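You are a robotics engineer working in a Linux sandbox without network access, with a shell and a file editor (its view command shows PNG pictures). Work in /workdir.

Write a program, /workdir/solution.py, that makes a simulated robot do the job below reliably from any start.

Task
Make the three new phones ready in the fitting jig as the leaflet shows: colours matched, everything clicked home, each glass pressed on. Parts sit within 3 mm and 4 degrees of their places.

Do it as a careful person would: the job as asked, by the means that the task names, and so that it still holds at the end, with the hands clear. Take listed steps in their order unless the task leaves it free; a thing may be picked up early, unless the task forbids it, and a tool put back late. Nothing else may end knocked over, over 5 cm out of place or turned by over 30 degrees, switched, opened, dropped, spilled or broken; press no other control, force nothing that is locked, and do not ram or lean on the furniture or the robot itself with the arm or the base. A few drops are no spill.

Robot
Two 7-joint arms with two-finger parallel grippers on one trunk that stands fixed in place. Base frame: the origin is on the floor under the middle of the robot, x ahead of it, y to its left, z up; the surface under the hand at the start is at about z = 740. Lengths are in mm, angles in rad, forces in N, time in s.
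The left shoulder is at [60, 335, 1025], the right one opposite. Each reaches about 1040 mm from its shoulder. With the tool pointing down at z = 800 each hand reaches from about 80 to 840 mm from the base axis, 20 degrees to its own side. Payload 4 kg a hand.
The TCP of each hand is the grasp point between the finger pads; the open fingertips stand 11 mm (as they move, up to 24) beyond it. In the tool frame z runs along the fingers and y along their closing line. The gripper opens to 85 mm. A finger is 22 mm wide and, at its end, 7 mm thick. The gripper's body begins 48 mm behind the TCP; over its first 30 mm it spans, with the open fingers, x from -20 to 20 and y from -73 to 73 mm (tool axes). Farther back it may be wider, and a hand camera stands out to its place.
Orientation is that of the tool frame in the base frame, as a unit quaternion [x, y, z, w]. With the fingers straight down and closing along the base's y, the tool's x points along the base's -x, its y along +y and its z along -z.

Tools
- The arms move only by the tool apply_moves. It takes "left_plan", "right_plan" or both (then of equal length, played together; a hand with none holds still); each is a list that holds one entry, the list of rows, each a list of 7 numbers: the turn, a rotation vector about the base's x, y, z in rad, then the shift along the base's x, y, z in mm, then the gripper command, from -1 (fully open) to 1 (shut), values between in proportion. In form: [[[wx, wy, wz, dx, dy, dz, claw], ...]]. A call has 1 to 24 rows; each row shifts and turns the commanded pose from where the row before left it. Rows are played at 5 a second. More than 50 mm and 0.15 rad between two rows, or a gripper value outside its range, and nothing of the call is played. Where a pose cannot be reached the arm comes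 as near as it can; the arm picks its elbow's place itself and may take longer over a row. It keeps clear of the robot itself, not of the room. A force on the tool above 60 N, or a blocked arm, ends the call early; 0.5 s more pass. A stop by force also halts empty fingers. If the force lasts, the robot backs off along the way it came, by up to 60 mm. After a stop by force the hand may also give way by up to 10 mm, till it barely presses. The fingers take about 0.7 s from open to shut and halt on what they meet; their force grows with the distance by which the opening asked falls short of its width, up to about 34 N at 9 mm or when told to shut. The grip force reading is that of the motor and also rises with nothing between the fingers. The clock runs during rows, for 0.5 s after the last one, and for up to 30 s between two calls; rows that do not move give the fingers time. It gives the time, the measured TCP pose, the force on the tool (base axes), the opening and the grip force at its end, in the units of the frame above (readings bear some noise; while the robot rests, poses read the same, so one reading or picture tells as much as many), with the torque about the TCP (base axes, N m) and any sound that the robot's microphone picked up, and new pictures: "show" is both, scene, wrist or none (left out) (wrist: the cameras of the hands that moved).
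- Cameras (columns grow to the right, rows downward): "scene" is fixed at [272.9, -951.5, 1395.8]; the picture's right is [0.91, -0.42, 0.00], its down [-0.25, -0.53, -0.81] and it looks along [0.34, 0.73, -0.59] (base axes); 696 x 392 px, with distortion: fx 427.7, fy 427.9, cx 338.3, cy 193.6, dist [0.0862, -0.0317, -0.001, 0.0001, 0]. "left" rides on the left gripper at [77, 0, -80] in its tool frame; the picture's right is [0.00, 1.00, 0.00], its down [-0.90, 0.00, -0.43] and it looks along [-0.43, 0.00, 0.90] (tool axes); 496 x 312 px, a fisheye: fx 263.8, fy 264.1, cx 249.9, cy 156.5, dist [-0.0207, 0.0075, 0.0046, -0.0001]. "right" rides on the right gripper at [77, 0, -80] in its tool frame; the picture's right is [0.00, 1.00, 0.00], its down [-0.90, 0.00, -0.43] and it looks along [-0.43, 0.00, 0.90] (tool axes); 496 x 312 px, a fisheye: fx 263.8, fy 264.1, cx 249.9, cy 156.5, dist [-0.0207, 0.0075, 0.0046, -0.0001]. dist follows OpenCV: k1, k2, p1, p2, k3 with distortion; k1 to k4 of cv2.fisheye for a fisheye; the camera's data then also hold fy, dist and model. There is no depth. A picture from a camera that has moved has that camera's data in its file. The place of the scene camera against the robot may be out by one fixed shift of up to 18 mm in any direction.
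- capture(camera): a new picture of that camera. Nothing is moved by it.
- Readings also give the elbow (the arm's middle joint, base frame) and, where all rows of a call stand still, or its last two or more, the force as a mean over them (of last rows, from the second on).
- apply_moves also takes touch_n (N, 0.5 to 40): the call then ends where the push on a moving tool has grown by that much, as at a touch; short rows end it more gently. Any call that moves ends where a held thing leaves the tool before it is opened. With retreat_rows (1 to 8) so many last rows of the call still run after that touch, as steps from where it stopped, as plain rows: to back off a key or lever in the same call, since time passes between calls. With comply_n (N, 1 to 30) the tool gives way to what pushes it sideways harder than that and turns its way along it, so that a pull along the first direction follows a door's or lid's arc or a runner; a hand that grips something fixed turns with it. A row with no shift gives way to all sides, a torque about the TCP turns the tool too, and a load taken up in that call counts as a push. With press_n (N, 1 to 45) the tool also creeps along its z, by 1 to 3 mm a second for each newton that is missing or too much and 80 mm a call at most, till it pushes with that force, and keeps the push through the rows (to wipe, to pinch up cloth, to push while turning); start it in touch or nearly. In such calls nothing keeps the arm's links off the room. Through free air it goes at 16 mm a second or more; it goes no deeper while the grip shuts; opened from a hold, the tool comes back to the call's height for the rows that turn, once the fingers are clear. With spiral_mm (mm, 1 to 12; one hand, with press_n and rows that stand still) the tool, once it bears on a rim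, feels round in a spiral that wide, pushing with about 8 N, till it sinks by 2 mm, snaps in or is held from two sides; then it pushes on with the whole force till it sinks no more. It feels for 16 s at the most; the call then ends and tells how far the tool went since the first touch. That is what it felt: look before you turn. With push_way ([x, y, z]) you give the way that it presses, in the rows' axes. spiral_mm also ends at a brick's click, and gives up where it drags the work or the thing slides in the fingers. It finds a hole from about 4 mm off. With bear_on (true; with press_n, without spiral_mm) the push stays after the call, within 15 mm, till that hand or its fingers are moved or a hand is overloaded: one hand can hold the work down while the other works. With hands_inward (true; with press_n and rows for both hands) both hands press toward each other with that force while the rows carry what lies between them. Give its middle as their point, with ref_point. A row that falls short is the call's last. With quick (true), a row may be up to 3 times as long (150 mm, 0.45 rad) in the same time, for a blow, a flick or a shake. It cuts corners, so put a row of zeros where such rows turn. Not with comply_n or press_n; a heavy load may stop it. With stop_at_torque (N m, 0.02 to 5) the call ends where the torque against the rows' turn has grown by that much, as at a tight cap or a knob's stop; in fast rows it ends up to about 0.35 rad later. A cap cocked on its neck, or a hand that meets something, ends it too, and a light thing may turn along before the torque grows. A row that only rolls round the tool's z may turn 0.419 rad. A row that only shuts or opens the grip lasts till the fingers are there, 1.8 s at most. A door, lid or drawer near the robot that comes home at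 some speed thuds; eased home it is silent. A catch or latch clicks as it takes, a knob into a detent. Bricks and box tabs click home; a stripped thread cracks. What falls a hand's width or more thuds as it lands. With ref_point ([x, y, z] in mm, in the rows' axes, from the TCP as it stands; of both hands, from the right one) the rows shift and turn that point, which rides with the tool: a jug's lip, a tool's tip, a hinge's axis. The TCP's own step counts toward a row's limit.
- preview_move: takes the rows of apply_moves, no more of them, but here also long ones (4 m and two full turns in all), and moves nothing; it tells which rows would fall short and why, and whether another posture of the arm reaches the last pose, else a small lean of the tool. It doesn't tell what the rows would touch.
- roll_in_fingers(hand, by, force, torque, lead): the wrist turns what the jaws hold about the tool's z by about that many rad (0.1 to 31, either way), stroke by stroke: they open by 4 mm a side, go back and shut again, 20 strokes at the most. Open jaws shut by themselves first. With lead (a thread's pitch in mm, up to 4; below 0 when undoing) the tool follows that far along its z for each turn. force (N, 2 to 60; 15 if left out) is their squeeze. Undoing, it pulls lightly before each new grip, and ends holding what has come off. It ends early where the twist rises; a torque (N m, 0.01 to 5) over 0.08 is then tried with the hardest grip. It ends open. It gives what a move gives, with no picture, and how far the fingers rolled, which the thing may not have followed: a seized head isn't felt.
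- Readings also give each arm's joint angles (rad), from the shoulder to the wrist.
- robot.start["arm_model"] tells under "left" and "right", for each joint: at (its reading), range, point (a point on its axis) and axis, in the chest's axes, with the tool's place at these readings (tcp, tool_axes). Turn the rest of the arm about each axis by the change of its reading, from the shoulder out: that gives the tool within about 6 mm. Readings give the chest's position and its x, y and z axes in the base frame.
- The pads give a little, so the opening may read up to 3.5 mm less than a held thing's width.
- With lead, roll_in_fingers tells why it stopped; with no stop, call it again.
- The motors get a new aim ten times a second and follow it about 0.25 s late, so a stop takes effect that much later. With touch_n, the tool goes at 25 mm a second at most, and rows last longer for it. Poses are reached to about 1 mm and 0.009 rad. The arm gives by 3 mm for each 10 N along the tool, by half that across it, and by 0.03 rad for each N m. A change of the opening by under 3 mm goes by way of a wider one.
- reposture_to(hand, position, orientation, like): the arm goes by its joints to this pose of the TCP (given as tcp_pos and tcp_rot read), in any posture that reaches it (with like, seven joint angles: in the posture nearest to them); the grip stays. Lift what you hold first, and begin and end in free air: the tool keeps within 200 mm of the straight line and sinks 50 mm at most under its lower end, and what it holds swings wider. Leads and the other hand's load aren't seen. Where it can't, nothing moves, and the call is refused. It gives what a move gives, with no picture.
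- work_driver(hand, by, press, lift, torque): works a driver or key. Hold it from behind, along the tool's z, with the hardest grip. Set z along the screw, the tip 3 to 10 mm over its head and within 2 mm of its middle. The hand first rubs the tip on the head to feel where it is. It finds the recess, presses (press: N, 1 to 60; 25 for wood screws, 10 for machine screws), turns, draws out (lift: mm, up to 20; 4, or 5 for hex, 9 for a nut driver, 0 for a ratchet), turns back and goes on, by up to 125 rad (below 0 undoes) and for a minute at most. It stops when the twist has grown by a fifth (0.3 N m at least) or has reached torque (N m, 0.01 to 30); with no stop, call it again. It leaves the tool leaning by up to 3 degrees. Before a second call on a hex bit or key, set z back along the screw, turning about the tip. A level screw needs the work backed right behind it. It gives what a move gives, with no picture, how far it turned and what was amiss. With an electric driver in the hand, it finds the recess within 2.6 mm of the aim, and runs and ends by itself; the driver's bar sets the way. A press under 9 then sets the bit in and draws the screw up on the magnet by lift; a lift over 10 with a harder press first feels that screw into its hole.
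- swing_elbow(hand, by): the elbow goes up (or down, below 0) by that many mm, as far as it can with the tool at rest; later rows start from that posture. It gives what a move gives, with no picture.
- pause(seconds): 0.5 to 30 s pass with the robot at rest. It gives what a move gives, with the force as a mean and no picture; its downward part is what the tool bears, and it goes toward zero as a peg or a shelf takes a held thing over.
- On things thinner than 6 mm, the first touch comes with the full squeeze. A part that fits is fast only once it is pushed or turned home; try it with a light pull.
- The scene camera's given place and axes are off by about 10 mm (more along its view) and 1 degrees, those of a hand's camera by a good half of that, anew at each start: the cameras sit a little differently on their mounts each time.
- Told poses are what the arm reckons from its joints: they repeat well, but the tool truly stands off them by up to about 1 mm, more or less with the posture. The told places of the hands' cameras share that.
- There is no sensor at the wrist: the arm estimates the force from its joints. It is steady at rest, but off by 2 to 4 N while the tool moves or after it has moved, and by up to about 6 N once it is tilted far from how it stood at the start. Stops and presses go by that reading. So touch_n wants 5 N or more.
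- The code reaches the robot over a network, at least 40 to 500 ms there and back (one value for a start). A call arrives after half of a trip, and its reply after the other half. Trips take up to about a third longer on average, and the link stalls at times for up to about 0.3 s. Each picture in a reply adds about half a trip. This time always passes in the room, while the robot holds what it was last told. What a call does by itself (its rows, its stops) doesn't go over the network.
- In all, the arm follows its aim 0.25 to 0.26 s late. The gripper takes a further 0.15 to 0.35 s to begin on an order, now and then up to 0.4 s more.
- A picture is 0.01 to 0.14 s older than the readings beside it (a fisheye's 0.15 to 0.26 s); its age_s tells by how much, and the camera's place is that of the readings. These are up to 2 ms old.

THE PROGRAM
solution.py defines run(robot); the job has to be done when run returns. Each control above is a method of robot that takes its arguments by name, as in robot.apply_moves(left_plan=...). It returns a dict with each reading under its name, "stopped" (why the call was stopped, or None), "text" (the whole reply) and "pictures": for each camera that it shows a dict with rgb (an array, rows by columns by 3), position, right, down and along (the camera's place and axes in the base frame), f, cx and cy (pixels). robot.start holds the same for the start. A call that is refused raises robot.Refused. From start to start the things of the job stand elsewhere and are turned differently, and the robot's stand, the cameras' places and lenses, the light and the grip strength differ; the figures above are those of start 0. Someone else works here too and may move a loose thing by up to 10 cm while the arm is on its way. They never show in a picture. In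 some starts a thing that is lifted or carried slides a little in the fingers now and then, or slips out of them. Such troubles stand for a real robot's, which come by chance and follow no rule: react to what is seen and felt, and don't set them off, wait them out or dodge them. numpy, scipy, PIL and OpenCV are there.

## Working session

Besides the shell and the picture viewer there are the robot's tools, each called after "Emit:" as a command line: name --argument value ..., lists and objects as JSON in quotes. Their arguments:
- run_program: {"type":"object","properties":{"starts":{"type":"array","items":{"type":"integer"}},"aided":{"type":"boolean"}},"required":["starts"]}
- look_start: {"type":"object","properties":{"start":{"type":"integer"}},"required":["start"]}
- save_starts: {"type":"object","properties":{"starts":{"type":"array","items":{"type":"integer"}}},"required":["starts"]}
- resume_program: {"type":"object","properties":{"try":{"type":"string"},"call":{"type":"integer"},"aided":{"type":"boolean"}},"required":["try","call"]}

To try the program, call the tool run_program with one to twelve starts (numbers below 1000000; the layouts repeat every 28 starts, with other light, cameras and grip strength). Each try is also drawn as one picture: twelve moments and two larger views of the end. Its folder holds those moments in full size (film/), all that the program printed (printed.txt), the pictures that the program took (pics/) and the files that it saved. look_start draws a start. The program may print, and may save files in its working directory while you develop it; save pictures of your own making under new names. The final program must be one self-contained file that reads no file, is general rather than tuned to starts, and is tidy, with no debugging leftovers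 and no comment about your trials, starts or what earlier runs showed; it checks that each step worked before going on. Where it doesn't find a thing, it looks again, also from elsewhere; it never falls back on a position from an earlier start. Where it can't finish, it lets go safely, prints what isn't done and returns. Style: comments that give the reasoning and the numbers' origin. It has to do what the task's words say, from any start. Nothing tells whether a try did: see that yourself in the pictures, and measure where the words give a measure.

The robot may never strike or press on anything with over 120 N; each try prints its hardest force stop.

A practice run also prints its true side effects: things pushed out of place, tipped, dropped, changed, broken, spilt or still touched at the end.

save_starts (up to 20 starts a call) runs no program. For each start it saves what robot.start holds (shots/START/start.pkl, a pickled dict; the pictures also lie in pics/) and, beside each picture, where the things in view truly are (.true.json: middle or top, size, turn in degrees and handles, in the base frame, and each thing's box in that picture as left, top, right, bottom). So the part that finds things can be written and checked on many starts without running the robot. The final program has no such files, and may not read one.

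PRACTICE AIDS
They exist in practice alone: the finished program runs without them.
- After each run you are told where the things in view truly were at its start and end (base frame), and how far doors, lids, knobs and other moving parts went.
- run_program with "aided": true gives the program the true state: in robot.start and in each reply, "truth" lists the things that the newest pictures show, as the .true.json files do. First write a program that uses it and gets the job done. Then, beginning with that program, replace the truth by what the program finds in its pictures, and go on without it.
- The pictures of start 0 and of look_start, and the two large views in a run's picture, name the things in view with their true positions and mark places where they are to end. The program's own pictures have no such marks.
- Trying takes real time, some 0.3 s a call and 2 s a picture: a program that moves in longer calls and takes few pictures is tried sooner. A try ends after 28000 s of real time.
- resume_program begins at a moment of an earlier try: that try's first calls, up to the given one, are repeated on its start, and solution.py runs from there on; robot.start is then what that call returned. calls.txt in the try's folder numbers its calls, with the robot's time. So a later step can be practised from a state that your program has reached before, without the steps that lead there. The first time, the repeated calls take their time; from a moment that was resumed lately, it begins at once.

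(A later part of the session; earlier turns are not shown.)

```bash
cd /workdir; cat src/a_base.py src/b_hand.py
```

```text
"""Make three phones ready in the fitting jig, in the order of the leaflet.

The leaflet's steps: cases into the bays of their colour (eyelet away from the
robot), phones into the cases, bumpers onto the phones, glasses into the bumpers,
and each strap's button into the eyelet of the case of its colour.

Everything is found with the hand cameras, whose mounts are first calibrated on
the jig. Each part is looked at right before it is gripped, again in the fingers
before it is set down, and once more after it has been let go.

Lengths are in mm, angles in rad, forces in N. Sizes of things were measured in
close pictures and by touch; those of the robot come from its description.
"""
from dataclasses import dataclass, replace
from functools import cache, cached_property
from itertools import permutations, product

import cv2
import numpy as np
from scipy.spatial.transform import Rotation

TABLE = 740.0
X, Y, Z = np.eye(3)


class Setback(Exception):
    """A step did not work out; the caller looks again and tries anew."""


# ---------------------------------------------------------------- geometry

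def unit(v):
    return v / np.maximum(np.linalg.norm(v, axis=-1, keepdims=True), 1e-9)


def turn(vector):
    return Rotation.from_rotvec(vector).as_matrix()


def wrap(angle):
    return (angle + np.pi) % (2 * np.pi) - np.pi


def ramp(value, zero, one):
    return np.clip((value - zero) / (one - zero), 0, 1).astype(np.float32)


def heading(angle):
    return np.array([np.cos(angle), np.sin(angle), 0.0])


def swing(a, b):
    """The shortest rotation vector that takes direction a to direction b."""
    axis = np.cross(a, b)
    return unit(axis) * np.arctan2(np.linalg.norm(axis), a @ b)


def angle_between(a, b):
    return float(np.linalg.norm(swing(a, b)))


def flat_distance(a, b):
    return np.linalg.norm((np.asarray(a) - b)[..., :2], axis=-1)


@dataclass
class Pose:
    """A frame: its origin p and its axes, the columns of R. Both may be arrays of many."""
    p: np.ndarray
    R: np.ndarray

    @staticmethod
    def level(x, y, z, yaw=0.0):
        return Pose(np.array([x, y, z], float), turn(Z * yaw))

    def __matmul__(self, other):
        return Pose((self.R @ other.p[..., None])[..., 0] + self.p, self.R @ other.R)

    def __getitem__(self, index):
        return Pose(self.p[index], self.R[index])

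    def place(self, points):
        return np.asarray(points, float) @ self.R.T + self.p

    def local(self, points):
        return (np.asarray(points, float) - self.p) @ self.R

    def inverse(self):
        return Pose(-self.p @ self.R, self.R.T)

    def shifted(self, by):
        return Pose(self.p + by, self.R)

    def raised(self, by):
        return self.shifted(Z * by)

    def varied(self, six):
        """Shifted (mm) and turned (mrad) along its own axes."""
        return self @ Pose(np.asarray(six[:3], float), turn(np.asarray(six[3:6]) / 1000))

    def reversed(self):
        return Pose(self.p, self.R @ turn(Z * np.pi))

    @property
    def yaw(self):
        return float(np.arctan2(self.R[1, 0], self.R[0, 0]))

    @property
    def tilt(self):
        return angle_between(Z, self.R[:, 2])


def rounded_outline(length, width, radius, step):
    """Points about `step` apart round a rounded rectangle, and their outward normals."""
    a, b = length / 2 - radius, width / 2 - radius
    points, normals = [], []
    for k, corner in enumerate([(a, b), (-a, b), (-a, -b), (a, -b)]):
        corner = np.array([*corner, 0.0])
        count = max(1, round(radius * np.pi / 2 / step))
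        for t in (np.arange(count) + 0.5) / count:
            normals.append(heading((k + t) * np.pi / 2))
            points.append(corner + radius * normals[-1])
        side = 2 * (b if k % 2 else a)
        count = round(side / step)
        for t in (np.arange(count) + 0.5) / max(count, 1):
            normals.append(heading((k + 1) * np.pi / 2))
            points.append(corner + radius * normals[-1] + t * side * heading((k + 2) * np.pi / 2))
    return np.array(points), np.array(normals)


# ---------------------------------------------------------------- the hands

DOWN = np.diag([-1.0, 1.0, -1.0])      # fingers down, closing along y, camera toward the robot
CAMERA_IN_TOOL = np.array([77.0, 0.0, -80.0])
OPEN = 85.0
REST = np.zeros(6)                     # a row that stands still
FINGER_HALF = 11.0
# Link lengths, from the joint axes in the arm's model. Stretched, the first two make 735;
# the arm stops a little before that, and its force estimate needs a bent elbow.
UPPER_ARM, FOREARM, WRIST_TO_TCP = 421.0, 314.5, 309.5
WRIST_SPAN = (300.0, 712.0)
WRIST_BEND = 1.95                      # the sixth joint ends at 2.04
LEAFLET_HALF, LEAFLET_LEAN = 210.0, 0.54    # half its width; how far it leans back per mm up
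WRIST_ROLL = 3.35                      # the last joint ends at 3.05; the elbow's swing adds to it


def tip_reach(opening):
    """How far the fingertips stand beyond the TCP; they swing out as they shut."""
    return float(np.interp(opening, [0, 14, 28, 40, 50, 62, 75, 85],
                           [23.9, 24.2, 23.6, 22.4, 20.8, 18.2, 14.6, 11.0]))


@cache
def hand_hull(opening):
    """Points round the fingers, the gripper's body, the wrist and the camera, in the tool frame."""
    inner, tip = opening / 2, tip_reach(opening)
    corners = [(x, y, z) for x in np.linspace(-FINGER_HALF, FINGER_HALF, 7)
               for y, z in ((inner, tip), (inner + 3.5, tip), (inner + 7, tip), (inner + 14, tip - 12))]
    corners += [(x * end, y, z) for end in (1, -1)
                for x, y, z in ((18, inner + 32, tip - 45), (20, 73, -48), (40, 73, -80), (48, 48, -130), (50, 50, -220))]
    corners += [(98, 25, -65), (65, 25, -60)]
    return np.array([(x, y * side, z) for x, y, z in corners for side in (1, -1)], float)


@cache
def hand_sweep(opening, width):
    """The same for all the room that the fingers take up as they shut."""
    return np.concatenate([hand_hull(opening), hand_hull(width)])


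def tool_axes(yaw, lean=(0.0, 0.0, 0.0)):
    return turn(lean) @ turn(Z * yaw) @ DOWN


def yaw_and_lean(axes):
    """The inverse of tool_axes."""
    lean = swing(-Z, axes[:, 2])
    upright = turn(-lean) @ axes @ DOWN
    return float(np.arctan2(upright[1, 0], upright[0, 0])), lean


class Ear:
    """Counts the joints that are made: a part snaps as it goes home, and pops if it comes off."""

    def __init__(self):
        self.joints = 0

    def note(self, reply):
        heard = "".join(line for line in reply["text"].splitlines() if line.startswith("heard"))
        self.joints += heard.count("snap") - heard.count("pop")
        return reply


class Hand:
    """One arm. It keeps the commanded pose, since every row counts on from that."""

    def __init__(self, robot, side, ear):
        self.robot, self.side, self.ear = robot, side, ear
        self.sign = 1 if side == "left" else -1
        self.shoulder = np.array([60.0, 335.0 * self.sign, 1025.0])
        self.reading = robot.start
        self.mount = np.zeros(6)       # the camera's offset from its told place, mm and mrad
        self.white = None              # the table's colour as this camera shows it
        self.leaflet = None            # the middle of the leaflet's foot, once that is known
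        self.jig = None                # the jig as this arm reckons it; its own errors cancel
        self.opening = OPEN
        self.load = None               # what the fingers hold
        self.resync()

    # -- readings

    @property
    def pose(self):
        return Pose(np.array(self.reading[f"{self.side}_tcp_pos"], float),
                    Rotation.from_quat(self.reading[f"{self.side}_tcp_rot"]).as_matrix())

    @property
    def width(self):
        return float(self.reading[f"{self.side}_gripper_width"])

    def resync(self):
        """Take the measured pose for the commanded one; true in free air only."""
        self.aim = self.pose
        last_joint = self.reading[f"{self.side}_joint angles"][6]
        rough = self.bearing(self.aim.p) + self.sign * (np.pi - last_joint)
        self.yaw = rough + wrap(yaw_and_lean(self.aim.R)[0] - rough)    # whole turns included

    def look(self):
        return View(self.ear.note(self.robot.capture(camera=self.side))["pictures"][self.side], self)

    # -- what the arm can reach

    def bearing(self, point):
        return float(np.arctan2(*(point - self.shoulder)[1::-1]))

    def wrist(self, pose):
        """Shoulder-to-wrist distance, wrist bend and wrist roll with the elbow up."""
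        axis = pose.R[..., 2]
        span = pose.p - WRIST_TO_TCP * axis - self.shoulder
        length = np.linalg.norm(span, axis=-1, keepdims=True)
        along = (UPPER_ARM ** 2 - FOREARM ** 2 + length ** 2) / (2 * length)
        up = unit(Z - span * span[..., 2:] / length ** 2)
        forearm = unit(span - span / length * along - up * np.sqrt(np.maximum(UPPER_ARM ** 2 - along ** 2, 0)))
        hinge = (np.cross(forearm, axis)[..., None, :] @ pose.R)[..., 0, :]
        bend = np.arccos(np.clip((forearm * axis).sum(-1), -1, 1))
        return length[..., 0], bend, np.arctan2(-self.sign * hinge[..., 0], -hinge[..., 1])

    def strain(self, pose):
        """A cost that grows toward the arm's limits, and is endless out of its reach."""
        length, bend, roll = self.wrist(pose)
        # Near zero bend the wrist's joints line up and would have to spin round.
        fine = (WRIST_SPAN[0] < length) & (length < WRIST_SPAN[1]) & (0.3 < bend) & (bend < WRIST_BEND)
        cost = ramp(length, 690, 712) ** 2 + ramp(bend, 0.55, 0.3) ** 2 + 0.7 * ramp(abs(roll), 2.9, np.pi)
        return np.where(fine, 0.7 * cost, np.inf)

    def leaflet_gap(self, pose, opening):
        """The room left between the hand and the leaflet."""
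        if self.leaflet is None:
            return np.inf
        x, y, z = self.leaflet.local(pose.place(hand_hull(opening))).T
        return np.maximum((LEAFLET_LEAN * z - x) / np.hypot(1, LEAFLET_LEAN), abs(y) - LEAFLET_HALF).min()

    def drawn_in(self, pose):
        """The pose, moved toward the shoulder till it is in reach and off the leaflet."""
        inward = -heading(self.bearing(pose.p))
        while ((self.wrist(pose)[0] > WRIST_SPAN[1] - 1 or self.leaflet_gap(pose, self.opening) < 10)
               and flat_distance(pose.p, self.shoulder) > 300):
            pose = pose.shifted(3 * inward)
        return pose

    def leaning_out(self, pose):
        """The pose, leaning about the TCP as far as it takes to reach it."""
        about = np.cross(heading(self.bearing(pose.p)), Z)
        for _ in range(10):
            if self.wrist(pose)[0] > WRIST_SPAN[1] - 1:
                pose = Pose(pose.p, turn(0.03 * about) @ pose.R)
        return self.drawn_in(pose)

    def wound_yaw(self, pose):
        """The pose's yaw, with as many whole turns as keep the last joint in its range."""
        yaw = yaw_and_lean(pose.R)[0]
        middle = self.bearing(pose.p) + self.sign * np.pi
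        middle += wrap(yaw + self.sign * self.wrist(pose)[2] - middle)
        return yaw if abs(yaw - middle) < WRIST_ROLL else middle + wrap(yaw - middle)

    def easy_yaw(self, point):
        """The yaw nearest to zero that leaves the last joint short of its end."""
        return self.sign * max(0.0, self.sign * self.bearing(point) + 0.15)

    # -- moves

    def play(self, rows, **options):
        """Play rows of (turn, shift) with the present opening, 24 to a call."""
        claw = 1 - 2 * self.opening / OPEN
        for first in range(0, len(rows), 24):
            plan = [[*map(float, row), claw] for row in rows[first:first + 24]]
            self.reading = self.ear.note(self.robot.apply_moves(**{f"{self.side}_plan": [plan]}, **options))
            if self.reading["stopped"]:
                break
        return self.reading["stopped"]

    def way_to(self, goal, step, yaw=None):
        """Poses from the commanded one to goal, and the last one's yaw; yaw and lean change evenly."""
        near = self.yaw if yaw is None else yaw
        yaw = near + wrap(yaw_and_lean(goal.R)[0] - near)
        lean_from, lean_to = yaw_and_lean(self.aim.R)[1], yaw_and_lean(goal.R)[1]
        turning = np.hypot(yaw - self.yaw, np.linalg.norm(lean_to - lean_from))
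        count = int(np.ceil(max(np.linalg.norm(goal.p - self.aim.p) / step, turning / 0.125, 1)))
        return [Pose(self.aim.p + t * (goal.p - self.aim.p),
                     tool_axes(self.yaw + t * (yaw - self.yaw), lean_from + t * (lean_to - lean_from)))
                for t in np.arange(1, count + 1) / count], yaw

    def rows_to(self, goal, step, yaw=None):
        poses, self.yaw = self.way_to(goal, step, yaw)
        rows = [[*Rotation.from_matrix(after.R @ before.R.T).as_rotvec(), *(after.p - before.p)]
                for before, after in zip([self.aim] + poses, poses)]
        self.aim = goal
        return rows

    def glide(self, rows):
        """Play rows through free air, and check that the hand got there."""
        stopped = self.play(rows)
        miss = self.aim.inverse() @ self.pose
        self.resync()
        if stopped or np.linalg.norm(miss.p) > 5 or Rotation.from_matrix(miss.R).magnitude() > 0.04:
            raise Setback(f"the {self.side} hand fell short of its goal ({stopped})")

    def move(self, goal, step=45.0):
        """A short straight move."""
        self.glide(self.rows_to(goal, step) + [REST])

    def home_in(self, goal):
        """The same, and then once more to take up the 1 mm or so that the arm lags by."""
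        self.move(goal, 20.0)
        self.move(goal)

    def travel(self, goal, height):
        """Up to `height` if the hand is lower, across while it turns, and down to the goal.

        The arm follows 0.25 s late, so it rests for a row at each corner.
        """
        rows, yaw = [], self.wound_yaw(goal)
        if self.aim.p[2] < height - 5:
            rows += self.rows_to(self.drawn_in(self.aim.raised(height - self.aim.p[2])), 30) + [REST]
        above = self.drawn_in(goal.raised(height - goal.p[2])) if goal.p[2] < height - 5 else goal
        if min(self.leaflet_gap(pose, self.opening) for pose in self.way_to(above, 20, yaw)[0]) < 5:
            # Turning, the camera sweeps a circle of 100 mm; that is done well before the leaflet.
            for pose, its_yaw in ((self.aim, None), (above, yaw)):
                rows += self.rows_to(pose.shifted(X * min(self.leaflet.p[0] - 120 - pose.p[0], 0)), 45, its_yaw) + [REST]
        rows += self.rows_to(above, 45, yaw) + [REST]
        if above is not goal:
            rows += self.rows_to(goal, 30) + [REST]
        self.glide(rows)

    def set_opening(self, opening):
        self.opening = opening
        self.play([REST])
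        return self.width

    def descend(self, goal, touch=6.0, step=1.5):
        """Creep to goal till something is touched. Gives how much of the way was left."""
        way = unit(goal.p - self.aim.p)
        if self.play(self.rows_to(goal, step), touch_n=touch):
            self.aim = goal.shifted(way * ((self.pose.p - goal.p) @ way))
        return float((goal.p - self.pose.p) @ way)

    def press(self, force, rows=5, **options):
        """Push down, then take the push off, lest the fingers jump as they open. Lift next.

        Pressing straight down, the arm also pushes outward with a third of the force, so it is
        aimed inward by as much. It gives by 0.6 mm a newton.
        """
        way = unit(-Z - heading(self.bearing(self.pose.p)) / 3)
        self.play([REST] * rows, press_n=force, push_way=way.tolist(), **options)
        push = self.reading[f"{self.side}_wrist_force"][2]
        if push > 6:
            self.play([[0, 0, 0, *(-0.6 * (push - 3) * way / 3)]] * 3 + [REST])

    def lift(self, by):
        """Straight up from wherever a press or a stop has left the hand."""
        count = int(np.ceil(by / 15))
        rows = [[0, 0, 0, 0, 0, by / count]] * count + [REST]
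        stopped = self.play(rows)
        if stopped and self.load is None:      # what both fingertips have pushed on counts as held
            stopped = self.play(rows)
        self.resync()
        if stopped:
            raise Setback(f"the {self.side} hand was stopped as it rose ({stopped})")

    def park(self):
        """Out to its own side, clear of the other arm's work."""
        spot = np.array([360.0, 520.0 * self.sign, 1000.0])
        if np.linalg.norm(self.aim.p - spot) > 10:
            self.travel(Pose(spot, tool_axes(self.easy_yaw(spot))), 900.0)

    def view_pose(self, target, height, back=0.3, aside=0.0, yaw=None):
        """A pose with the camera `height` over target, and back * height short of it.

        With the fingers straight down the camera looks 0.44 rad ahead, and what lies
        between -0.15 and 0.6 rad is clear of the fingers. For far things the tool leans.
        """
        yaw = self.easy_yaw(target) if yaw is None else yaw
        outward = heading(self.bearing(target))
        for lean in (0.0, 0.08, 0.16, 0.24):
            camera = target + height * (Z - back * heading(yaw) + aside * heading(yaw + np.pi / 2) - lean * outward)
            axes = tool_axes(yaw, lean * np.cross(outward, Z))
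            pose = Pose(camera - axes @ CAMERA_IN_TOOL, axes)
            if self.strain(pose) < np.inf:
                break
        return self.drawn_in(pose)
```

```bash
cd /workdir; cat src/c_view.py src/d_jig.py
```

```text
# ---------------------------------------------------------------- pictures

# Hue as a direction in the plane of log(red/green) and log(blue/green), with the table's
# colour at the origin: (middle, half the range), read off histograms of the pictures.
HUES = {"pink": (0.55, 0.45), "blue": (2.35, 0.40), "teal": (3.22, 0.26),
        "green": (3.85, 0.36), "orange": (5.7, 0.62)}
COLOURS = ("pink", "blue", "green")


def sample(image, uv):
    """Bilinear values of an image at pixel positions of any shape."""
    flat = uv.reshape(-1, 2).astype(np.float32)
    padded = np.concatenate([flat, np.zeros((-len(flat) % 512, 2), np.float32)]).reshape(-1, 512, 2)
    values = cv2.remap(image, padded, None, cv2.INTER_LINEAR, borderMode=cv2.BORDER_CONSTANT)
    return values.reshape(-1, *image.shape[2:])[:len(flat)].reshape(uv.shape[:-1] + image.shape[2:])


class View:
    """A hand camera's picture, with the pose and the opening of the hand that took it."""

    def __init__(self, picture, hand):
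        self.picture, self.hand = picture, hand
        self.tool, self.opening = hand.pose, hand.width
        u, _, v = np.linalg.svd(np.array([picture[k] for k in ("right", "down", "along")], float).T)
        self.told = Pose(np.array(picture["position"], float), u @ v)
        self.features, self.cameras = {}, {}

    @property
    def camera(self):
        key = self.hand.mount.tobytes()
        if key not in self.cameras:
            self.cameras = {key: self.told.varied(self.hand.mount)}
        return self.cameras[key]

    def project(self, points, camera=None):
        """Pixels of points, by the fisheye model of OpenCV."""
        q = (camera or self.camera).local(points)
        off_axis = np.hypot(q[..., 0], q[..., 1]) + 1e-9
        theta = np.minimum(np.arctan2(off_axis, q[..., 2]), 1.5)
        lens = self.picture
        scale = theta * np.polyval([*lens["dist"][3::-1], 1.0], theta ** 2) / off_axis
        return q[..., :2] * scale[..., None] * [lens["f"], lens["fy"]] + [lens["cx"], lens["cy"]]

    @cached_property
    def clear(self):
        """1 where the picture shows the room, 0 on its border and on the hand's own fingers."""
        mask = np.zeros(self.picture["rgb"].shape[:2], np.float32)
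        mask[3:-3, 3:-3] = 1
        inner, tip = self.opening / 2, tip_reach(self.opening)
        finger = [(12, inner - 1, tip + 1), (12, inner + 9, tip + 1), (12, inner + 17, tip - 10),
                  (14, inner + 20, tip - 40), (12, inner - 1, tip - 40)]
        links = [(18, max(inner - 6, 0), tip - 40), (18, inner + 28, tip - 39), (18, inner + 40, tip - 60),
                 (18, 66, -70), (18, max(inner - 30, 0), -70)]
        for solid, side in product((finger, links), (1, -1)):
            corners = [(x * end, y * side, z) for x, y, z in solid for end in (1, -1)]
            hull = cv2.convexHull(self.project(self.tool.place(corners)).round().astype(np.int32))
            cv2.fillConvexPoly(mask, hull, 0.0)
        return mask

    @cached_property
    def rgb(self):
        """The picture with the table's colour as (1, 1, 1); the 4 tames the grain in the dark."""
        smooth = cv2.GaussianBlur(self.picture["rgb"].astype(np.float32), (0, 0), 0.6)
        return ((smooth + 4) / (self.hand.white + 4)).astype(np.float32)

    @cached_property
    def chroma(self):
        """Saturation and hue. Shade scales all three channels alike and so changes neither."""
        log = np.log(self.rgb)
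        red, blue = log[..., 0] - log[..., 1], log[..., 2] - log[..., 1]
        return np.hypot(red, blue), np.arctan2(blue, red)

    def feature(self, name):
        """An image that is high on things of that colour, on the jig's grey pads, or on edges;
        "light" and "dark" are log brightness."""
        if name not in self.features:
            saturation, hue = self.chroma
            if name in HUES:
                middle, half = HUES[name]
                image = (ramp(saturation, 0.14, 0.34) * ramp(abs(wrap(hue - middle)), half + 0.1, half - 0.1)
                         * ramp(self.rgb.max(2), 0.15, 0.25))
            elif name == "pad":
                image = 1 - ramp(saturation, 0.2, 0.8)
            elif name == "edges":
                log = cv2.GaussianBlur(np.log(self.rgb), (0, 0), 0.8)
                slope = np.linalg.norm(np.dstack([cv2.Sobel(log, -1, *order) / 8 for order in ((1, 0), (0, 1))]), axis=2)
                image = np.tanh(slope / (4 * np.median(slope[self.clear > 0]) + 0.01))
            else:
                image = np.log(self.rgb.mean(2)) * {"light": 1, "dark": -1}[name]
            self.features[name] = image
        return self.features[name]

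    def chart(self, name, points):
        """A feature at points in the room, and whether the camera has a fair view of them."""
        uv, eye = self.project(points), self.camera.p
        steep = flat_distance(points, eye) < 1.6 * (eye[2] - points[..., 2])
        return sample(self.feature(name), uv), steep & (sample(self.clear, uv) > 0.99)

    def table_colour(self):
        """The commonest colour of the picture: a median, drawn to the pixels of like hue."""
        pixels = self.picture["rgb"][self.clear > 0] + 4.0
        white = np.median(pixels, axis=0)
        for limit in (0.3, 0.15, 0.08):
            white = np.median(pixels[np.ptp(np.log(pixels / white), axis=1) < limit], axis=0)
        return white - 4


class Survey:
    """Several pictures as one: each point is taken from the nearest camera that sees it."""

    def __init__(self, views):
        self.views = views

    def chart(self, name, points):
        values, seen = map(np.array, zip(*(view.chart(name, points) for view in self.views)))
        distances = np.array([np.linalg.norm(points - view.camera.p, axis=-1) for view in self.views])
        nearest = np.where(seen, distances, np.inf).argmin(0)
        return np.take_along_axis(values, nearest[None], 0)[0], seen.any(0)

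    def view_of(self, point):
        """The picture that shows most of what lies round a point, and the nearest of those."""
        area = level_grid(point, 70, 70, 14.0)
        return max(self.views, key=lambda view: view.chart("light", area)[1].mean()
                   - np.linalg.norm(view.camera.p - point) / 500)


def level_grid(centre, half_x, half_y, step):
    """Points of a level plane through centre, rows along x and columns along y."""
    xs, ys = np.arange(-half_x, half_x + 1e-6, step), np.arange(-half_y, half_y + 1e-6, step)
    return np.stack(np.broadcast_arrays(xs[:, None], ys[None, :], 0.0), axis=-1) + centre


# ---------------------------------------------------------------- fitting edges

@dataclass
class Edge:
    """Points along an edge of a thing, in its own frame; the normals point outward.

    The feature is high on the inner side, or, with `line`, only on the edge itself.
    """
    feature: str
    points: np.ndarray
    normals: np.ndarray
    tangents: np.ndarray = None        # level edges need none
    line: bool = False
    least: float = 0.25                # the smallest step of the feature that counts

    def __post_init__(self):
        if self.tangents is None:
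            self.tangents = np.cross(Z, self.normals)

    def only(self, keep):
        return replace(self, points=self.points[keep], normals=self.normals[keep], tangents=self.tangents[keep])


def wall_edge(feature, points, normals, height, eye, **more):
    """An upright wall's silhouette: its foot where the eye sees the wall, else its rim."""
    hidden = ((eye - points) * normals).sum(1) < 0
    return Edge(feature, points + height * hidden[:, None] * Z, normals, **more)


def box_edge(feature, low, high, eye, step):
    """A box's silhouette: the edges between a face that the eye sees and one that it doesn't."""
    ends, axes, found = np.array([low, high], float), np.eye(3), []
    for k, p, q in product(range(3), (0, 1), (0, 1)):
        i, j = (k + 1) % 3, (k + 2) % 3
        faces = (2 * p - 1) * axes[i], (2 * q - 1) * axes[j]
        corner = ends[p, i] * axes[i] + ends[q, j] * axes[j]
        if ((eye - corner) @ faces[0] > 0) != ((eye - corner) @ faces[1] > 0):
            found += [(corner + t * axes[k], unit(faces[0] + faces[1]), axes[k])
                      for t in np.arange(ends[0, k] + step, ends[1, k] - step / 2, step)]
    return Edge(feature, *np.array(found).transpose(1, 0, 2))


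@dataclass
class Matches:
    """Points of an edge, and where a picture shows it across each of them."""
    view: View
    points: np.ndarray
    target: np.ndarray
    across: np.ndarray
    found: np.ndarray
    visible: np.ndarray

    def misses(self, pose, camera=None):
        return ((self.view.project(pose.place(self.points), camera) - self.target) * self.across).sum(1)


def match_edge(view, edge, pose, radius):
    """Search the picture across an edge, `radius` pixels each way from where it is expected."""
    uv, ahead, outside = view.project(pose.place([edge.points, edge.points + 0.5 * edge.tangents,
                                                  edge.points + 0.5 * edge.normals]))
    along = unit(ahead - uv)
    across = along[:, ::-1] * [-1, 1]
    across *= np.sign(((outside - uv) * across).sum(1))[:, None]
    steps = np.arange(-radius - 3, radius + 3.1, 0.5)
    spots = (uv[:, None, None] + steps[:, None, None] * across[:, None, None]
             + np.array([-1.0, 0.0, 1.0])[:, None] * along[:, None, None])
    profile = sample(view.feature(edge.feature), spots).mean(2)
    clear = cv2.erode(sample(view.clear, spots[:, :, 1]), np.ones((1, 9))) > 0.99
    if edge.line:
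        # Of two clear lines the nearer one wins, not the brighter one.
        rise = profile - np.maximum(np.roll(profile, 4, 1), np.roll(profile, -4, 1))
        strength = np.minimum(rise, 2.5 * edge.least) + 0.2 * edge.least * np.tanh(5 * rise)
    else:
        rise = np.roll(profile, 3, 1) - np.roll(profile, -3, 1)
        strength = np.minimum(rise, 4 * edge.least) + 0.1 * rise
    score = strength * clear * (abs(steps) <= radius) * (1 - 0.4 * (steps / radius) ** 2)
    rows, best = np.arange(len(uv)), score.argmax(1).clip(6, len(steps) - 7)
    # The features are not linear in the light, so the edge's exact place is taken from the
    # colours themselves: the middle of their change from the inner side to the outer one.
    colours = sample(view.rgb, spots).mean(2)[rows[:, None], best[:, None] + np.arange(-5, 6)]
    if edge.line:
        grey = colours.mean(2)[:, 1:-1]
        weight = np.maximum(grey - np.maximum(grey[:, :1], grey[:, -1:]), 0)
    else:
        change = (colours[:, 2:] - colours[:, :-2]) * unit(colours[:, 8] - colours[:, 2])[:, None]
        weight = np.maximum(change.sum(2), 0) ** 2
    offset = steps[best] + (weight @ np.arange(-2, 2.1, 0.5)) / (weight.sum(1) + 1e-9)
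    return Matches(view, edge.points, uv + offset[:, None] * across, across,
                   score[rows, best] > edge.least, clear[:, len(steps) // 2])


def robust_step(misses, spread, start, tolerance):
    """Parameters that make misses(parameters) small, drawn toward zero by their spread."""
    value, spread = np.array(start, float), np.asarray(spread, float)
    for _ in range(4):
        now = misses(value)
        slopes = np.stack([(misses(value + 0.1 * axis) - now) / 0.1 for axis in np.eye(len(value))], 1)
        weights = 1 / (1 + (now / tolerance) ** 2) ** 2
        normal = slopes.T @ (slopes * weights[:, None]) + np.diag(spread ** -2)
        value -= np.linalg.solve(normal, slopes.T @ (weights * now) + value * spread ** -2)
    return value


def fit_edges(thing, guess, view, spread, radii=(10, 6, 3, 2)):
    """The pose near guess at which a thing's edges lie on those in the picture, and the share
    of their visible points that do. `spread` tells how far it may be off on each of its axes."""
    change = np.zeros(6)
    for radius in radii:
        now = guess.varied(change)
        matches = [match_edge(view, edge, now, radius) for edge in thing.edges(now.local(view.camera.p)) if len(edge.points)]

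        def misses(six):
            pose = guess.varied(six)
            return np.concatenate([m.misses(pose)[m.found] for m in matches])

        change = robust_step(misses, spread, change, 0.5 * radius)
    visible = sum(m.visible.sum() for m in matches)
    total = sum(len(m.points) for m in matches)
    return guess.varied(change), (abs(misses(change)) < 1.0).sum() / max(visible, 0.5 * total)


# ---------------------------------------------------------------- the jig

JIG_TOP = TABLE + 12
JIG_SIZE = (173.0, 305.0)
BAYS = (100.0, 0.0, -100.0)            # their middles along the jig's y
HOLDER_TOP, HOLE_PITCH = TABLE + 10, 85.0


def pad_edge():
    """The straight parts of the three dark pads' edges, clear of the corner brackets."""
    points, normals = rounded_outline(124, 60, 0.1, 3.5)
    free = (abs(points[:, 0]) < 39) | (abs(points[:, 1]) < 15)
    return Edge("pad", np.concatenate([points[free] + y * Y for y in BAYS]),
                np.tile(normals[free], (3, 1)))


def find_jig(view):
    """The jig's rough pose from its teal plate, if the picture shows all of it."""
    step = 2.0
    grid = level_grid([600, 0, JIG_TOP], 300, 450, step)
    teal, seen = view.chart("teal", grid)
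    plate = cv2.morphologyEx(((teal > 0.5) & seen).astype(np.uint8), cv2.MORPH_CLOSE, np.ones((5, 5)))
    plate = cv2.morphologyEx(plate, cv2.MORPH_OPEN, np.ones((4, 4)))
    for contour in cv2.findContours(plate, cv2.RETR_EXTERNAL, cv2.CHAIN_APPROX_SIMPLE)[0]:
        (x, y), sides, degrees = cv2.minAreaRect(contour[..., ::-1].copy())
        if np.allclose(np.sort(sides) * step, JIG_SIZE, rtol=0.12):
            yaw = np.radians(degrees + 90 * (sides[0] > sides[1]))
            return Pose.level(*(grid[0, 0] + step * np.array([x, y, 0])), wrap(2 * yaw) / 2)
    return None


def fit_mount(hand, jig, views):
    """Solve for the camera's mount and the jig's place together.

    Shifted views fix the mount's turn, turned views its shift; the jig's known height
    fixes the rest. Gives the share of the pads' edges that the result explains.
    """
    pads, value = pad_edge(), np.zeros(9)

    def posed(value):
        return jig.varied([*value[6:8], 0, 0, 0, value[8]])

    # The first picture, from high up, gave the jig; it settles before the others join.
    for count, radius in [(1, 8), (1, 4), (99, 16), (99, 12), (99, 8), (99, 5), (99, 3), (99, 2), (99, 2)]:
        matches = [match_edge(view, pads, posed(value), radius) for view in views[:count]]

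        def misses(value):
            return np.concatenate([m.misses(posed(value), m.view.told.varied(value[:6]))[m.found]
                                   for m in matches])

        value = robust_step(misses, [4, 4, 8, 8, 8, 8, 10, 10, 30], value, 0.5 * radius)
        hand.mount = value[:6]
    hand.jig = posed(value)
    return (abs(misses(value)) < 1.0).sum() / max(sum(m.visible.sum() for m in matches), 1)


def calibrate(hand):
    """Find the jig and how the camera sits on this hand. Gives the pictures that it took."""
    for x, y in ((590, -30), (590, 150), (590, -200), (470, 0), (700, 0)):
        hand.travel(hand.view_pose(np.array([x, y, JIG_TOP]), 330), 920)
        views = [hand.look()]
        hand.white = views[0].table_colour()
        jig = find_jig(views[0])
        if jig is None:
            continue
        target = jig.place([0, 30 * hand.sign, 0])
        for yaw, height, aside in ((0, 170, 0.35), (0, 140, -0.2), (1.0, 190, 0), (2.1, 190, 0),
                                   (np.pi, 150, 0.3), (np.pi, 180, -0.3)):
            hand.travel(hand.view_pose(target, height, 0.3, aside, hand.sign * yaw), 800)
            views.append(hand.look())
        if fit_mount(hand, jig, views) > 0.6:
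            return views
    raise Setback("the jig was not found")




def mean_chart(views, feature, points):
    """A feature at points of the jig's frame, averaged over the pictures that show them."""
    values, seen = map(np.array, zip(*(view.chart(feature, view.hand.jig.place(points)) for view in views)))
    return (values * seen).sum(0) / np.maximum(seen.sum(0), 1)


def read_labels(views):
    """Which bay is for which colour, from the coloured labels along the jig's near edge."""
    label = level_grid([-77, 0, 0], 4, 24, 2.0)
    shown = {(colour, y): mean_chart(views, colour, label + y * Y).mean() for colour in COLOURS for y in BAYS}
    order = max(permutations(BAYS), key=lambda ys: sum(shown[pair] for pair in zip(COLOURS, ys)))
    return dict(zip(COLOURS, order))


def find_holder(views):
    """The strap holder's top in the jig's frame: a bar behind it with three dark holes."""
    step = 0.5
    grid = level_grid([150, 0, HOLDER_TOP - JIG_TOP], 55, 180, step)
    dark = mean_chart(views, "dark", grid).astype(np.float32)
    # The holes are 6 across. A cord may hide one, so no single hole counts for too much.
    dots = np.tanh(2 * (cv2.GaussianBlur(dark, (0, 0), 1.5 / step) - cv2.GaussianBlur(dark, (0, 0), 4 / step)))
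    best = (0.0, None)
    for yaw in np.arange(-0.15, 0.151, 0.005):
        rows, columns = np.round(HOLE_PITCH / step * heading(yaw + np.pi / 2)[:2]).astype(int)
        score = sum(np.roll(dots, (k * rows, k * columns), (0, 1)) for k in (-1, 0, 1))
        score[:, :columns] = score[:, -columns:] = 0
        at = np.unravel_index(score.argmax(), score.shape)
        if score[at] > best[0]:
            best = (score[at], Pose.level(*grid[at], yaw))
    if best[0] < 0.9:
        raise Setback("the strap holder was not found")
    return best[1]


def find_leaflet(views, holder):
    """The middle of the leaflet's foot in the jig's frame: the clearest line of its length."""
    step = 2.0
    grid = level_grid([holder.p[0] + 140, 0, TABLE + 4 - JIG_TOP], 120, 400, step)
    edges = mean_chart(views, "edges", grid).astype(np.float32)
    lines = edges - (np.roll(edges, 5, 0) + np.roll(edges, -5, 0)) / 4 - 0.25
    best = (-np.inf, None)
    for yaw in np.arange(-0.2, 0.201, 0.01):
        along = np.arange(-LEAFLET_HALF, LEAFLET_HALF + 1, step)[:, None] / step * heading(yaw + np.pi / 2)[:2]
        kernel = np.zeros((61, len(along) + 10), np.float32)
        kernel[tuple(np.round(along + np.array(kernel.shape) // 2).astype(int).T)] = 1
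        score = cv2.filter2D(lines, -1, kernel, borderType=cv2.BORDER_CONSTANT)
        if score.max() > best[0]:
            best = (score.max(), Pose.level(*grid[np.unravel_index(score.argmax(), score.shape)] - [2, 0, 4], yaw))
    return best[1]
```

```bash
cd /workdir; cat src/g_room.py src/h_flat.py
```

```text
# ---------------------------------------------------------------- the room

FIELD = np.array([600.0, -50.0, TABLE]), (320, 660)    # what the hands can work on: middle, half sizes
# Where each hand's camera looks from 280 mm up; the pictures overlap by a part's length.
SURVEY = {"left": [(440, 430), (440, 200), (720, 430), (720, 200), (740, 0)],
          "right": [(440, -20), (440, -240), (440, -470), (720, -500), (720, -260)]}


def gaps(points, boxes):
    """How near the points come to each box; below 0 inside it."""
    x, y, yaw, half_x, half_y, top = np.array(boxes).T
    dx, dy, cos, sin = points[:, :1] - x, points[:, 1:2] - y, np.cos(yaw), np.sin(yaw)
    return np.maximum(np.maximum(abs(dx * cos + dy * sin) - half_x, abs(dy * cos - dx * sin) - half_y),
                      points[:, 2:] - top).min(0)


def crowding(points, boxes):
    """A cost that begins 3 mm from an obstacle, and is endless inside one."""
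    room = gaps(points, boxes)
    return np.inf if room.min() < 0 else float((np.maximum(1 - room / 3, 0) ** 2).sum())


@dataclass(eq=False)
class Loose:
    """A flat part that is not home yet, where it was last seen or let go."""
    part: Part
    pose: Pose

    def overlaps(self, other):
        outline = self.pose.place(rounded_outline(*self.part.size[:2], self.part.size[3], 6.0)[0])
        return (rounded_distance(other.pose.local(outline), *other.part.size[:2], other.part.size[3]).min() < 0
                or flat_distance(self.pose.p, other.pose.p) < 20)


class Strap:
    """A strap as it was last seen: its button's pose, and points along its cord."""

    def __init__(self, colour):
        self.colour, self.name = colour, f"{colour} strap's button"
        self.pose, self.cord = None, np.zeros((1, 3))
        self.moves = 0                 # how often it has been picked up
        self.missed = 0                # how many grips at it have failed since


class Room:
    """What is known about the table and the things on it."""

    def __init__(self, robot):
        self.ear = Ear()
        self.joints = 0                # those of the ear's count that earlier steps have made
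        self.hands = [Hand(robot, side, self.ear) for side in ("left", "right")]
        self.hand = self.hands[1]      # the one at work; the other one is parked
        self.bays, self.holder = {}, None
        self.survey, self.stands, self.loose = None, [], []
        self.seated = {colour: [] for colour in COLOURS}
        self.straps = {colour: Strap(colour) for colour in COLOURS}
        self.rounds = 0                # how often the table has been surveyed anew
        self.blanks = []               # places that proved to hold no such thing: name, point

    @property
    def clicked(self):
        """Whether the present step has made its joint."""
        return self.ear.joints > self.joints

    def use(self, hand):
        for other in self.hands:
            if other is not hand:
                other.park()
        self.hand = hand
        return hand

    def hand_near(self, point):
        """The hand at work, unless the point lies well on the other one's side."""
        if self.hand.sign * point[1] < -60:
            self.use(self.hands[int(point[1] < 0)])
        return self.hand

    def learn(self):
        """Calibrate both cameras, and find the fixed things."""
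        close, wide = [], []
        for hand in self.hands[::-1]:
            close += calibrate(self.use(hand))
            wide += self.sweep(hand)
        self.survey = Survey(wide)
        self.bays, self.holder = read_labels(close), find_holder(close)
        leaflet = find_leaflet(close + wide, self.holder)
        for hand in self.hands:
            hand.leaflet = hand.jig @ leaflet

    def sweep(self, hand, height=280.0, aside=0.0):
        hand.set_opening(OPEN)
        views = []
        for x, y in SURVEY[hand.side]:
            hand.travel(hand.view_pose(np.array([x, y, TABLE]), height, aside=aside), 900)
            views.append(hand.look())
        return views

    def look_round(self):
        """Survey the table anew, each time from other places."""
        self.rounds += 1
        height, aside = 240 + 20 * (self.rounds % 3), 0.15 * (-1) ** self.rounds
        hands = sorted(self.hands, key=lambda hand: hand is not self.hand)
        self.survey = Survey([view for hand in hands for view in self.sweep(self.use(hand), height, aside)])

    def withdraw(self):
        for hand in self.hands:
            hand.park()

    # -- places, as a hand reckons them

    def bay(self, hand, colour, part):
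        return hand.jig @ Pose.level(0, self.bays[colour], part.seat)

    def hole(self, hand, colour):
        """The hole in the strap holder behind that colour's bay."""
        return (hand.jig @ self.holder).place([0, HOLE_PITCH * np.sign(self.bays[colour]), 0])

    def eyelet(self, hand, colour):
        return self.bay(hand, colour, Case).place(Case.EYELET)

    def obstacles(self, but=None):
        """Boxes round all that is known, but for one loose part or strap."""
        jig = self.hand.jig
        boxes = [[0, 0, 0, 9999, 9999, TABLE], *self.stands, box(jig, 0, 0, *np.divide(JIG_SIZE, 2), 0),
                 box(jig @ self.holder, 0, 0, 12, 120, 0)]
        for y, end, side in product(BAYS, (1, -1), (1, -1)):    # the bays' corner brackets
            boxes += [box(jig, 56 * end, y + 34.5 * side, 13, 2.5, 5), box(jig, 66.5 * end, y + 28 * side, 2.5, 9, 5)]
        for colour, parts in self.seated.items():
            boxes += [b for part in parts for b in part.boxes(self.bay(self.hand, colour, part))]
        boxes += [b for thing in self.loose if thing is not but for b in thing.part.boxes(thing.pose)]
        return boxes + [box(Pose.level(*strap.pose.p), 0, 0, 8, 8, 8)
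                        for strap in self.straps.values() if strap is not but and strap.pose is not None]

    def free_spot(self, near, half_x, half_y, but=None):
        """A bare place of that size on the table before the jig, within both hands' reach."""
        boxes = self.obstacles(but)[1:]
        cords = np.concatenate([strap.cord for strap in self.straps.values() if strap is not but])
        area = level_grid([0, 0, 0], half_x, half_y, 10.0).reshape(-1, 3)
        spots = level_grid([420, 0, TABLE], 60, 240, 20.0).reshape(-1, 3)

        def merit(spot):
            on_cord = np.max(abs(cords - spot)[:, :2] - [half_x, half_y], axis=1).min()
            return min(gaps(spot + area - 20 * Z, boxes).min(), on_cord, 10) - 0.01 * flat_distance(spot, near)
        return max(spots, key=merit)

    def spare_place(self, thing):
        """A pose on the table with room for a flat part and the fingers beside it."""
        return Pose.level(*self.free_spot(np.array([440, 0, TABLE]), 75, 50, but=thing))

    # -- finding things in the survey

    def is_blank(self, name, point):
        return any(name == other and flat_distance(point, place) < 30 for other, place in self.blanks)

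    def in_bay(self, pose):
        """Whether a pose is that of a bay: a pad, or a part that is home."""
        local = self.hand.jig.inverse() @ pose
        return any(flat_distance(local.p, y * Y) < 8 for y in BAYS) and abs(np.sin(local.yaw)) < 0.15

    def is_other(self, thing, pose):
        """Whether a pose is that of another part of the same kind, loose or home."""
        name = thing.part.name
        others = [other.pose for other in self.loose if other is not thing and other.part.name == name]
        others += [self.bay(self.hand, colour, part) for colour, parts in self.seated.items()
                   for part in parts if part.name == name]
        return any(flat_distance(pose.p, other.p) < 8 for other in others)

    def behind_leaflet(self, points):
        """The leaflet stands up, so in a chart of the table it covers a widening strip."""
        q = self.hand.leaflet.local(points)
        return (q[..., 0] > 0) & (abs(q[..., 1]) < LEAFLET_HALF + 0.7 * q[..., 0])

    def search(self, part):
        """Note the likeliest parts of that kind in the survey, as many as are still wanted."""
        home = [other.name for parts in self.seated.values() for other in parts].count(part.name)
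        count = (1 if isinstance(part, Case) else 3) - home
        self.loose = [thing for thing in self.loose if thing.part.name != part.name]
        found = [hit for height in {TABLE, TABLE + part.rest} for hit in part.spot(self.survey, *FIELD, height)]
        roughs = [rough for _, rough in sorted(found, key=lambda hit: -hit[0])
                  if not self.behind_leaflet(rough.p) and not self.is_blank(part.name, rough.p)]
        fits = [part.settle(rough, self.survey.view_of(rough.p)) for rough in roughs[:14]]
        poses = []
        for pose, share in sorted(fits, key=lambda fit: -fit[1]):
            if (len(poses) < count and share > 0.3 and not self.in_bay(pose)
                    and all(flat_distance(pose.p, other.p) > 20 for other in poses)):
                poses.append(pose)
        self.loose += [Loose(part, pose) for pose in poses]
        # A stand reaches out about half a pitch (85) beyond the parts on it.
        self.stands += [box(pose, 0, 0, 60, 42, 0) for pose in poses
                        if part.rest and abs(pose.p[2] - TABLE - part.rest) < 3 and pose.tilt < 0.05]

    def strap_patches(self, source, colour, centre, reach):
        """Patches of that colour, apart from its case and the print, the most strap-like first.

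        Each comes as its thickest point, where the button should be, and all its points.
        """
        grid = level_grid([*centre[:2], TABLE + 10], *reach, 1.5)
        value, seen = source.chart(colour, grid)
        label = self.hand.jig.local(grid) - [-77, self.bays[colour], 0]
        mask = (value > 0.5) & seen & ~self.behind_leaflet(grid) & (rounded_distance(label, 14, 56, 1) > 2)
        cases = [thing.pose for thing in self.loose if thing.part.feature == colour]
        for case in cases + [self.bay(self.hand, colour, Case)] * bool(self.seated[colour]):
            mask &= rounded_distance(case.local(grid), 127, 62, 9) > 5
            mask &= flat_distance(grid, case.place(Case.EYELET)) > 11
        mask = cv2.morphologyEx(mask.astype(np.uint8), cv2.MORPH_OPEN, np.ones((2, 2)))
        depth = cv2.distanceTransform(mask, cv2.DIST_L2, 3)
        count, labels = cv2.connectedComponents(cv2.dilate(mask, np.ones((7, 7))))
        patches = []
        for inside in ((labels == k) & (mask > 0) for k in range(1, count)):
            area = inside.sum() * 1.5 ** 2
            if 100 < area < 3000:      # a whole strap covers about 1000 square mm
                patches.append((abs(np.log(area / 1000)), grid[inside][depth[inside].argmax()], grid[inside][::5]))
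        return [patch[1:] for patch in sorted(patches, key=lambda patch: patch[0])]

    def note_straps(self):
        """Note where the survey shows the straps."""
        for strap in self.straps.values():
            for _, points in self.strap_patches(self.survey, strap.colour, *FIELD)[:1]:
                strap.cord = points


# ---------------------------------------------------------------- fitting the flat parts

CARRY = TABLE + 85                     # TCP height at which a part clears a tab that stands in the jig


@dataclass
class Hold:
    """A way to take a thing: the hand, its pose at the thing, and its pose in the thing's frame."""
    hand: Hand
    tool: Pose
    grip: Pose
    thing: object
    width: float
    opening: float                     # of the fingers as they come down, and as they let go

    @property
    def firm(self):
        """Whether the opening is the thing's width; the pads give by a few tenths."""
        return abs(self.hand.width - self.width) < min(2.5, 0.6 * self.width)


def plan_part(room, thing, goal_for):
    """The best Hold for taking a part to goal_for(hand) without a new grip, or None."""
    part, boxes = thing.part, room.obstacles(but=thing)
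    pitches = np.arange(-part.steepest, part.steepest + 0.01, 0.07)
    best, hold = np.inf, None
    for way, spot, flip, pitch in product((thing.pose, thing.pose.reversed())[:1 + part.two_ways],
                                          part.spots, (0, np.pi), pitches):
        grip = part.grip(spot, flip, pitch)
        for hand, roll, (tight, slack) in product(room.hands, part.rolls, enumerate(part.slacks)):
            tool = way.varied([0, 0, 0.5 * part.size[1] * abs(roll), 1000 * roll, 0, 0]) @ grip
            cost = ((pitch / 0.15) ** 2 + 30 * abs(roll) + 0.1 * flip + 1.5 * tight + 0.5 * (hand is not room.hand)
                    + hand.strain(tool) + hand.strain(goal_for(hand) @ grip))
            if cost < best and hand.leaflet_gap(tool, OPEN) > 5:
                cost += min(crowding(tool.place(hand_sweep(part.width + slack, part.width)), boxes), 10)
                if cost < best:
                    best, hold = cost, Hold(hand, tool, grip, thing, part.width, part.width + slack)
    return hold


def find_again(room, thing, view):
    """Bring a part's pose up to date; someone may have moved it by 10 cm. False if it is gone."""
    part = thing.part
    fits = [part.settle(thing.pose, view)]
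    if fits[0][1] < 0.75 or room.is_other(thing, fits[0][0]):
        hits = [hit for height in {TABLE, TABLE + part.rest, JIG_TOP + part.seat}
                for hit in part.spot(view, thing.pose.p, (120, 120), height)]
        fits += [part.settle(rough, view) for _, rough in sorted(hits, key=lambda hit: -hit[0])[:10]]
    fits = [(pose, share) for pose, share in fits if share > 0.5 and not room.is_other(thing, pose)]
    if fits:
        thing.pose = likeliest(fits)[0]
    return bool(fits)


def look_for(room, thing, hold):
    """Look at a part from over its grip, and failing that from higher up."""
    hand = room.use(hold.hand) if hold else room.hand_near(thing.pose.p)
    hand.set_opening(OPEN)
    poses = [hand.view_pose(thing.pose.p, height, back) for height, back in ((190, 0.3), (280, 0.4))]
    for pose in [hand.drawn_in(hold.tool.raised(70)), *poses] if hold else poses:
        hand.travel(pose, CARRY)
        if find_again(room, thing, hand.look()):
            return
    room.loose.remove(thing)
    room.blanks.append((thing.part.name, thing.pose.p))
    raise Setback(f"the {thing.part.name} is not where it was")


def take_part(room, thing, goal_for):
    """Grip a part and lift it. Gives the Hold, or None if no hand can take it to that goal."""
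    part = thing.part
    look_for(room, thing, plan_part(room, thing, goal_for))
    hold = plan_part(room, thing, goal_for)
    if hold is None:
        return None
    hand = room.use(hold.hand)
    hand.set_opening(hold.opening)
    hand.travel(hold.tool.raised(part.size[2] + 4), CARRY)
    # A last look from just above: it is the most exact, and shows if the part has been moved.
    pose, share = part.fit(thing.pose, hand.look())
    if part.two_ways and pose.R[:, 0] @ thing.pose.R[:, 0] < 0:
        pose = pose.reversed()
    change = pose @ thing.pose.inverse()
    if share < 0.5 or np.linalg.norm(pose.p - thing.pose.p) > 8 or abs(change.yaw) > 0.15:
        raise Setback(f"the {part.name} has moved")
    thing.pose, hold.tool = pose, change @ hold.tool
    hand.move(hold.tool.raised(part.size[2] + 2))
    if hand.descend(hold.tool, touch=7, step=3.0) > 2.5:
        raise Setback(f"the fingers met something over the {part.name}")
    hand.set_opening(part.squeeze)
    if not hold.firm:
        raise Setback(f"the fingers missed the {part.name}")
    hand.load = hold
    hand.lift(6)
    # Where it overlaps another part, it is drawn away from that, so as not to turn it over.
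    away = sum((unit((pose.p - other.pose.p) * [1, 1, 0]) for other in room.loose
                if other is not thing and other.overlaps(thing)), np.zeros(3))
    if away.any():
        hand.move(hand.drawn_in(hand.aim.shifted(40 * unit(away) + 8 * Z)), 10.0)
    return hold


def carry_part(hold, goal):
    """Bring the held part over its goal, and see how far it has slid in the fingers. Gives the picture."""
    hand, part = hold.hand, hold.thing.part
    hand.travel(hand.drawn_in((goal @ hold.grip).raised(part.hover)), CARRY)
    if not hold.firm:
        raise Setback(f"the {part.name} has slipped out")
    view = hand.look()
    pose = part.in_hand(hand.pose @ hold.grip.inverse(), view)
    if pose is not None:
        hold.grip = pose.inverse() @ hand.pose
    return view


def lower_part(hold, goal):
    """Bring the held part down at its goal till it touches. Gives the tool's pose for it to be home."""
    tool = goal @ hold.grip
    hold.hand.home_in(tool.raised(8))  # the rims that it goes between are up to 6 high
    hold.hand.descend(tool.raised(-3), touch=5, step=1.2)
    return tool


def let_go(hold):
    """Open the fingers and rise. Notes where the thing was left."""
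    hand = hold.hand
    hold.thing.pose = hand.pose @ hold.grip.inverse()
    hand.set_opening(hold.opening)
    hand.load = None
    hand.lift(45)


def put_aside(room, hold):
    """Lay the held part on the table before the jig, where either hand can grip it anew."""
    goal = room.spare_place(hold.thing)
    carry_part(hold, goal)
    lower_part(hold, goal)
    let_go(hold)


def misfit(thing, goal, view):
    """How far the ends of a part that was let go are off its goal, in the worst of the three
    directions; endless if it isn't to be seen there."""
    pose, share = thing.part.fit(goal, view)
    if share < 0.5:
        return np.inf
    thing.pose = pose
    ends = np.array([-X, X]) * thing.part.size[0] / 2
    return abs(goal.local(pose.place(ends * np.sign(pose.R[:, 0] @ goal.R[:, 0]))) - ends).max()


def push_on(room, point_for, opening, force, rows=5):
    """Push down on point_for(hand) with the tips of the empty fingers, as upright as may be."""
    def choice(hand, flip, lean):
        axes = tool_axes(hand.jig.yaw + flip, -lean * Y)
        tool = Pose(point_for(hand) + FINGER_HALF * np.sin(lean) * Z - tip_reach(opening) * axes[:, 2], axes)
        return (lean / 0.15) ** 2 + 0.1 * flip + (hand is not room.hand) + hand.strain(tool), hand, tool

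    _, hand, tool = min((choice(*way) for way in product(room.hands, (0, np.pi), np.arange(0, 0.5, 0.04))),
                        key=lambda found: found[0])
    room.use(hand).set_opening(opening)
    hand.travel(tool.raised(6), CARRY)
    hand.move(tool.raised(6))
    hand.descend(tool.raised(-2))
    hand.press(force, rows)
    hand.lift(45)


def push_part(room, part, colour, along=0.0):
    """Push on a part that lies in its bay."""
    push_on(room, lambda hand: room.bay(hand, colour, part).place([along, 0, part.size[2]]), part.astride, part.push)


def click_part(room, hold, colour):
    """Press a case, a phone or a bumper home."""
    hand, thing, part = hold.hand, hold.thing, hold.thing.part
    goal = room.bay(hand, colour, part)
    carry_part(hold, goal)
    tool = lower_part(hold, goal)
    if not room.clicked:
        hand.press(part.push)
    if not room.clicked and hand.pose.p[2] > tool.p[2] + 2.2:    # it stands on a rim
        hand.press(part.push, spiral_mm=3)
    let_go(hold)
    miss = misfit(thing, goal, hand.look())
    for along in (0, -35, 35):
        if part.snaps and not room.clicked and miss < 4.5:
            push_part(room, part, colour, along)
    if part.snaps and not room.clicked:
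        raise Setback(f"the {part.name} did not click home")
    # The pictures are out by up to 3.5 in the bay; a part on top of its brackets is 5 too high.
    if miss > 4.5 and not (part.snaps and miss == np.inf):
        raise Setback(f"the {part.name} does not lie right")


def inside_bumper(room, view, colour):
    """The place for a glass, by the bumper in a picture; the case has some play in its bay."""
    goal = room.bay(view.hand, colour, Glass)
    bumper, share = fit_edges(Bumper(), room.bay(view.hand, colour, Bumper), view, LEVEL)
    return Pose.level(*bumper.p[:2], goal.p[2], bumper.yaw) if share > 0.5 and flat_distance(bumper.p, goal.p) < 4 else goal


def lay_glass(room, hold, colour):
    """Lay a glass into its bumper, where it has 1.6 to spare all round, and press it on.

    It is pressed only once it is seen to lie inside: on the rim it would prise the bumper off.
    """
    thing, glass = hold.thing, hold.thing.part

    def check(limit):
        view = room.hand.look()
        if misfit(thing, inside_bumper(room, view, colour), view) > limit:
            raise Setback("the glass does not lie inside its bumper")

    view = carry_part(hold, room.bay(hold.hand, colour, glass))
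    lower_part(hold, inside_bumper(room, view, colour))
    let_go(hold)
    check(1.8)
    push_on(room, lambda hand: room.bay(hand, colour, glass).place(0.7 * Z), glass.astride, glass.push, rows=15)
    check(2.6)


def seat_part(room, thing, colour):
    """Take a part to a bay and press it home; a Setback if it isn't."""
    part = thing.part
    hold = take_part(room, thing, lambda hand: room.bay(hand, colour, part))
    if hold is None:
        hold = take_part(room, thing, lambda hand: room.spare_place(thing))
        if hold is not None:
            put_aside(room, hold)
        raise Setback(f"no hand can take the {part.name} to its bay in one go")
    (lay_glass if isinstance(part, Glass) else click_part)(room, hold, colour)
    room.loose.remove(thing)
    room.seated[colour].append(part)


def fit_part(room, part, colour):
    """One try at fitting a part of that kind in a bay."""
    def known():
        return [thing for thing in room.loose if thing.part.name == part.name]

    if not known():
        room.look_round()
        room.search(part)
    if not known():
        raise Setback(f"no {part.name} is to be seen")
    goal = room.bay(room.hand, colour, part)
    # First one that lies in the bay's way; of two that overlap, the one that lies askew is on top.
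    seat_part(room, max(known(), key=lambda thing: (
        thing.overlaps(Loose(part, goal)),
        any(thing.overlaps(other) for other in known() if other is not thing) * abs(np.sin(thing.pose.yaw - goal.yaw)),
        -flat_distance(thing.pose.p, goal.p))), colour)
```

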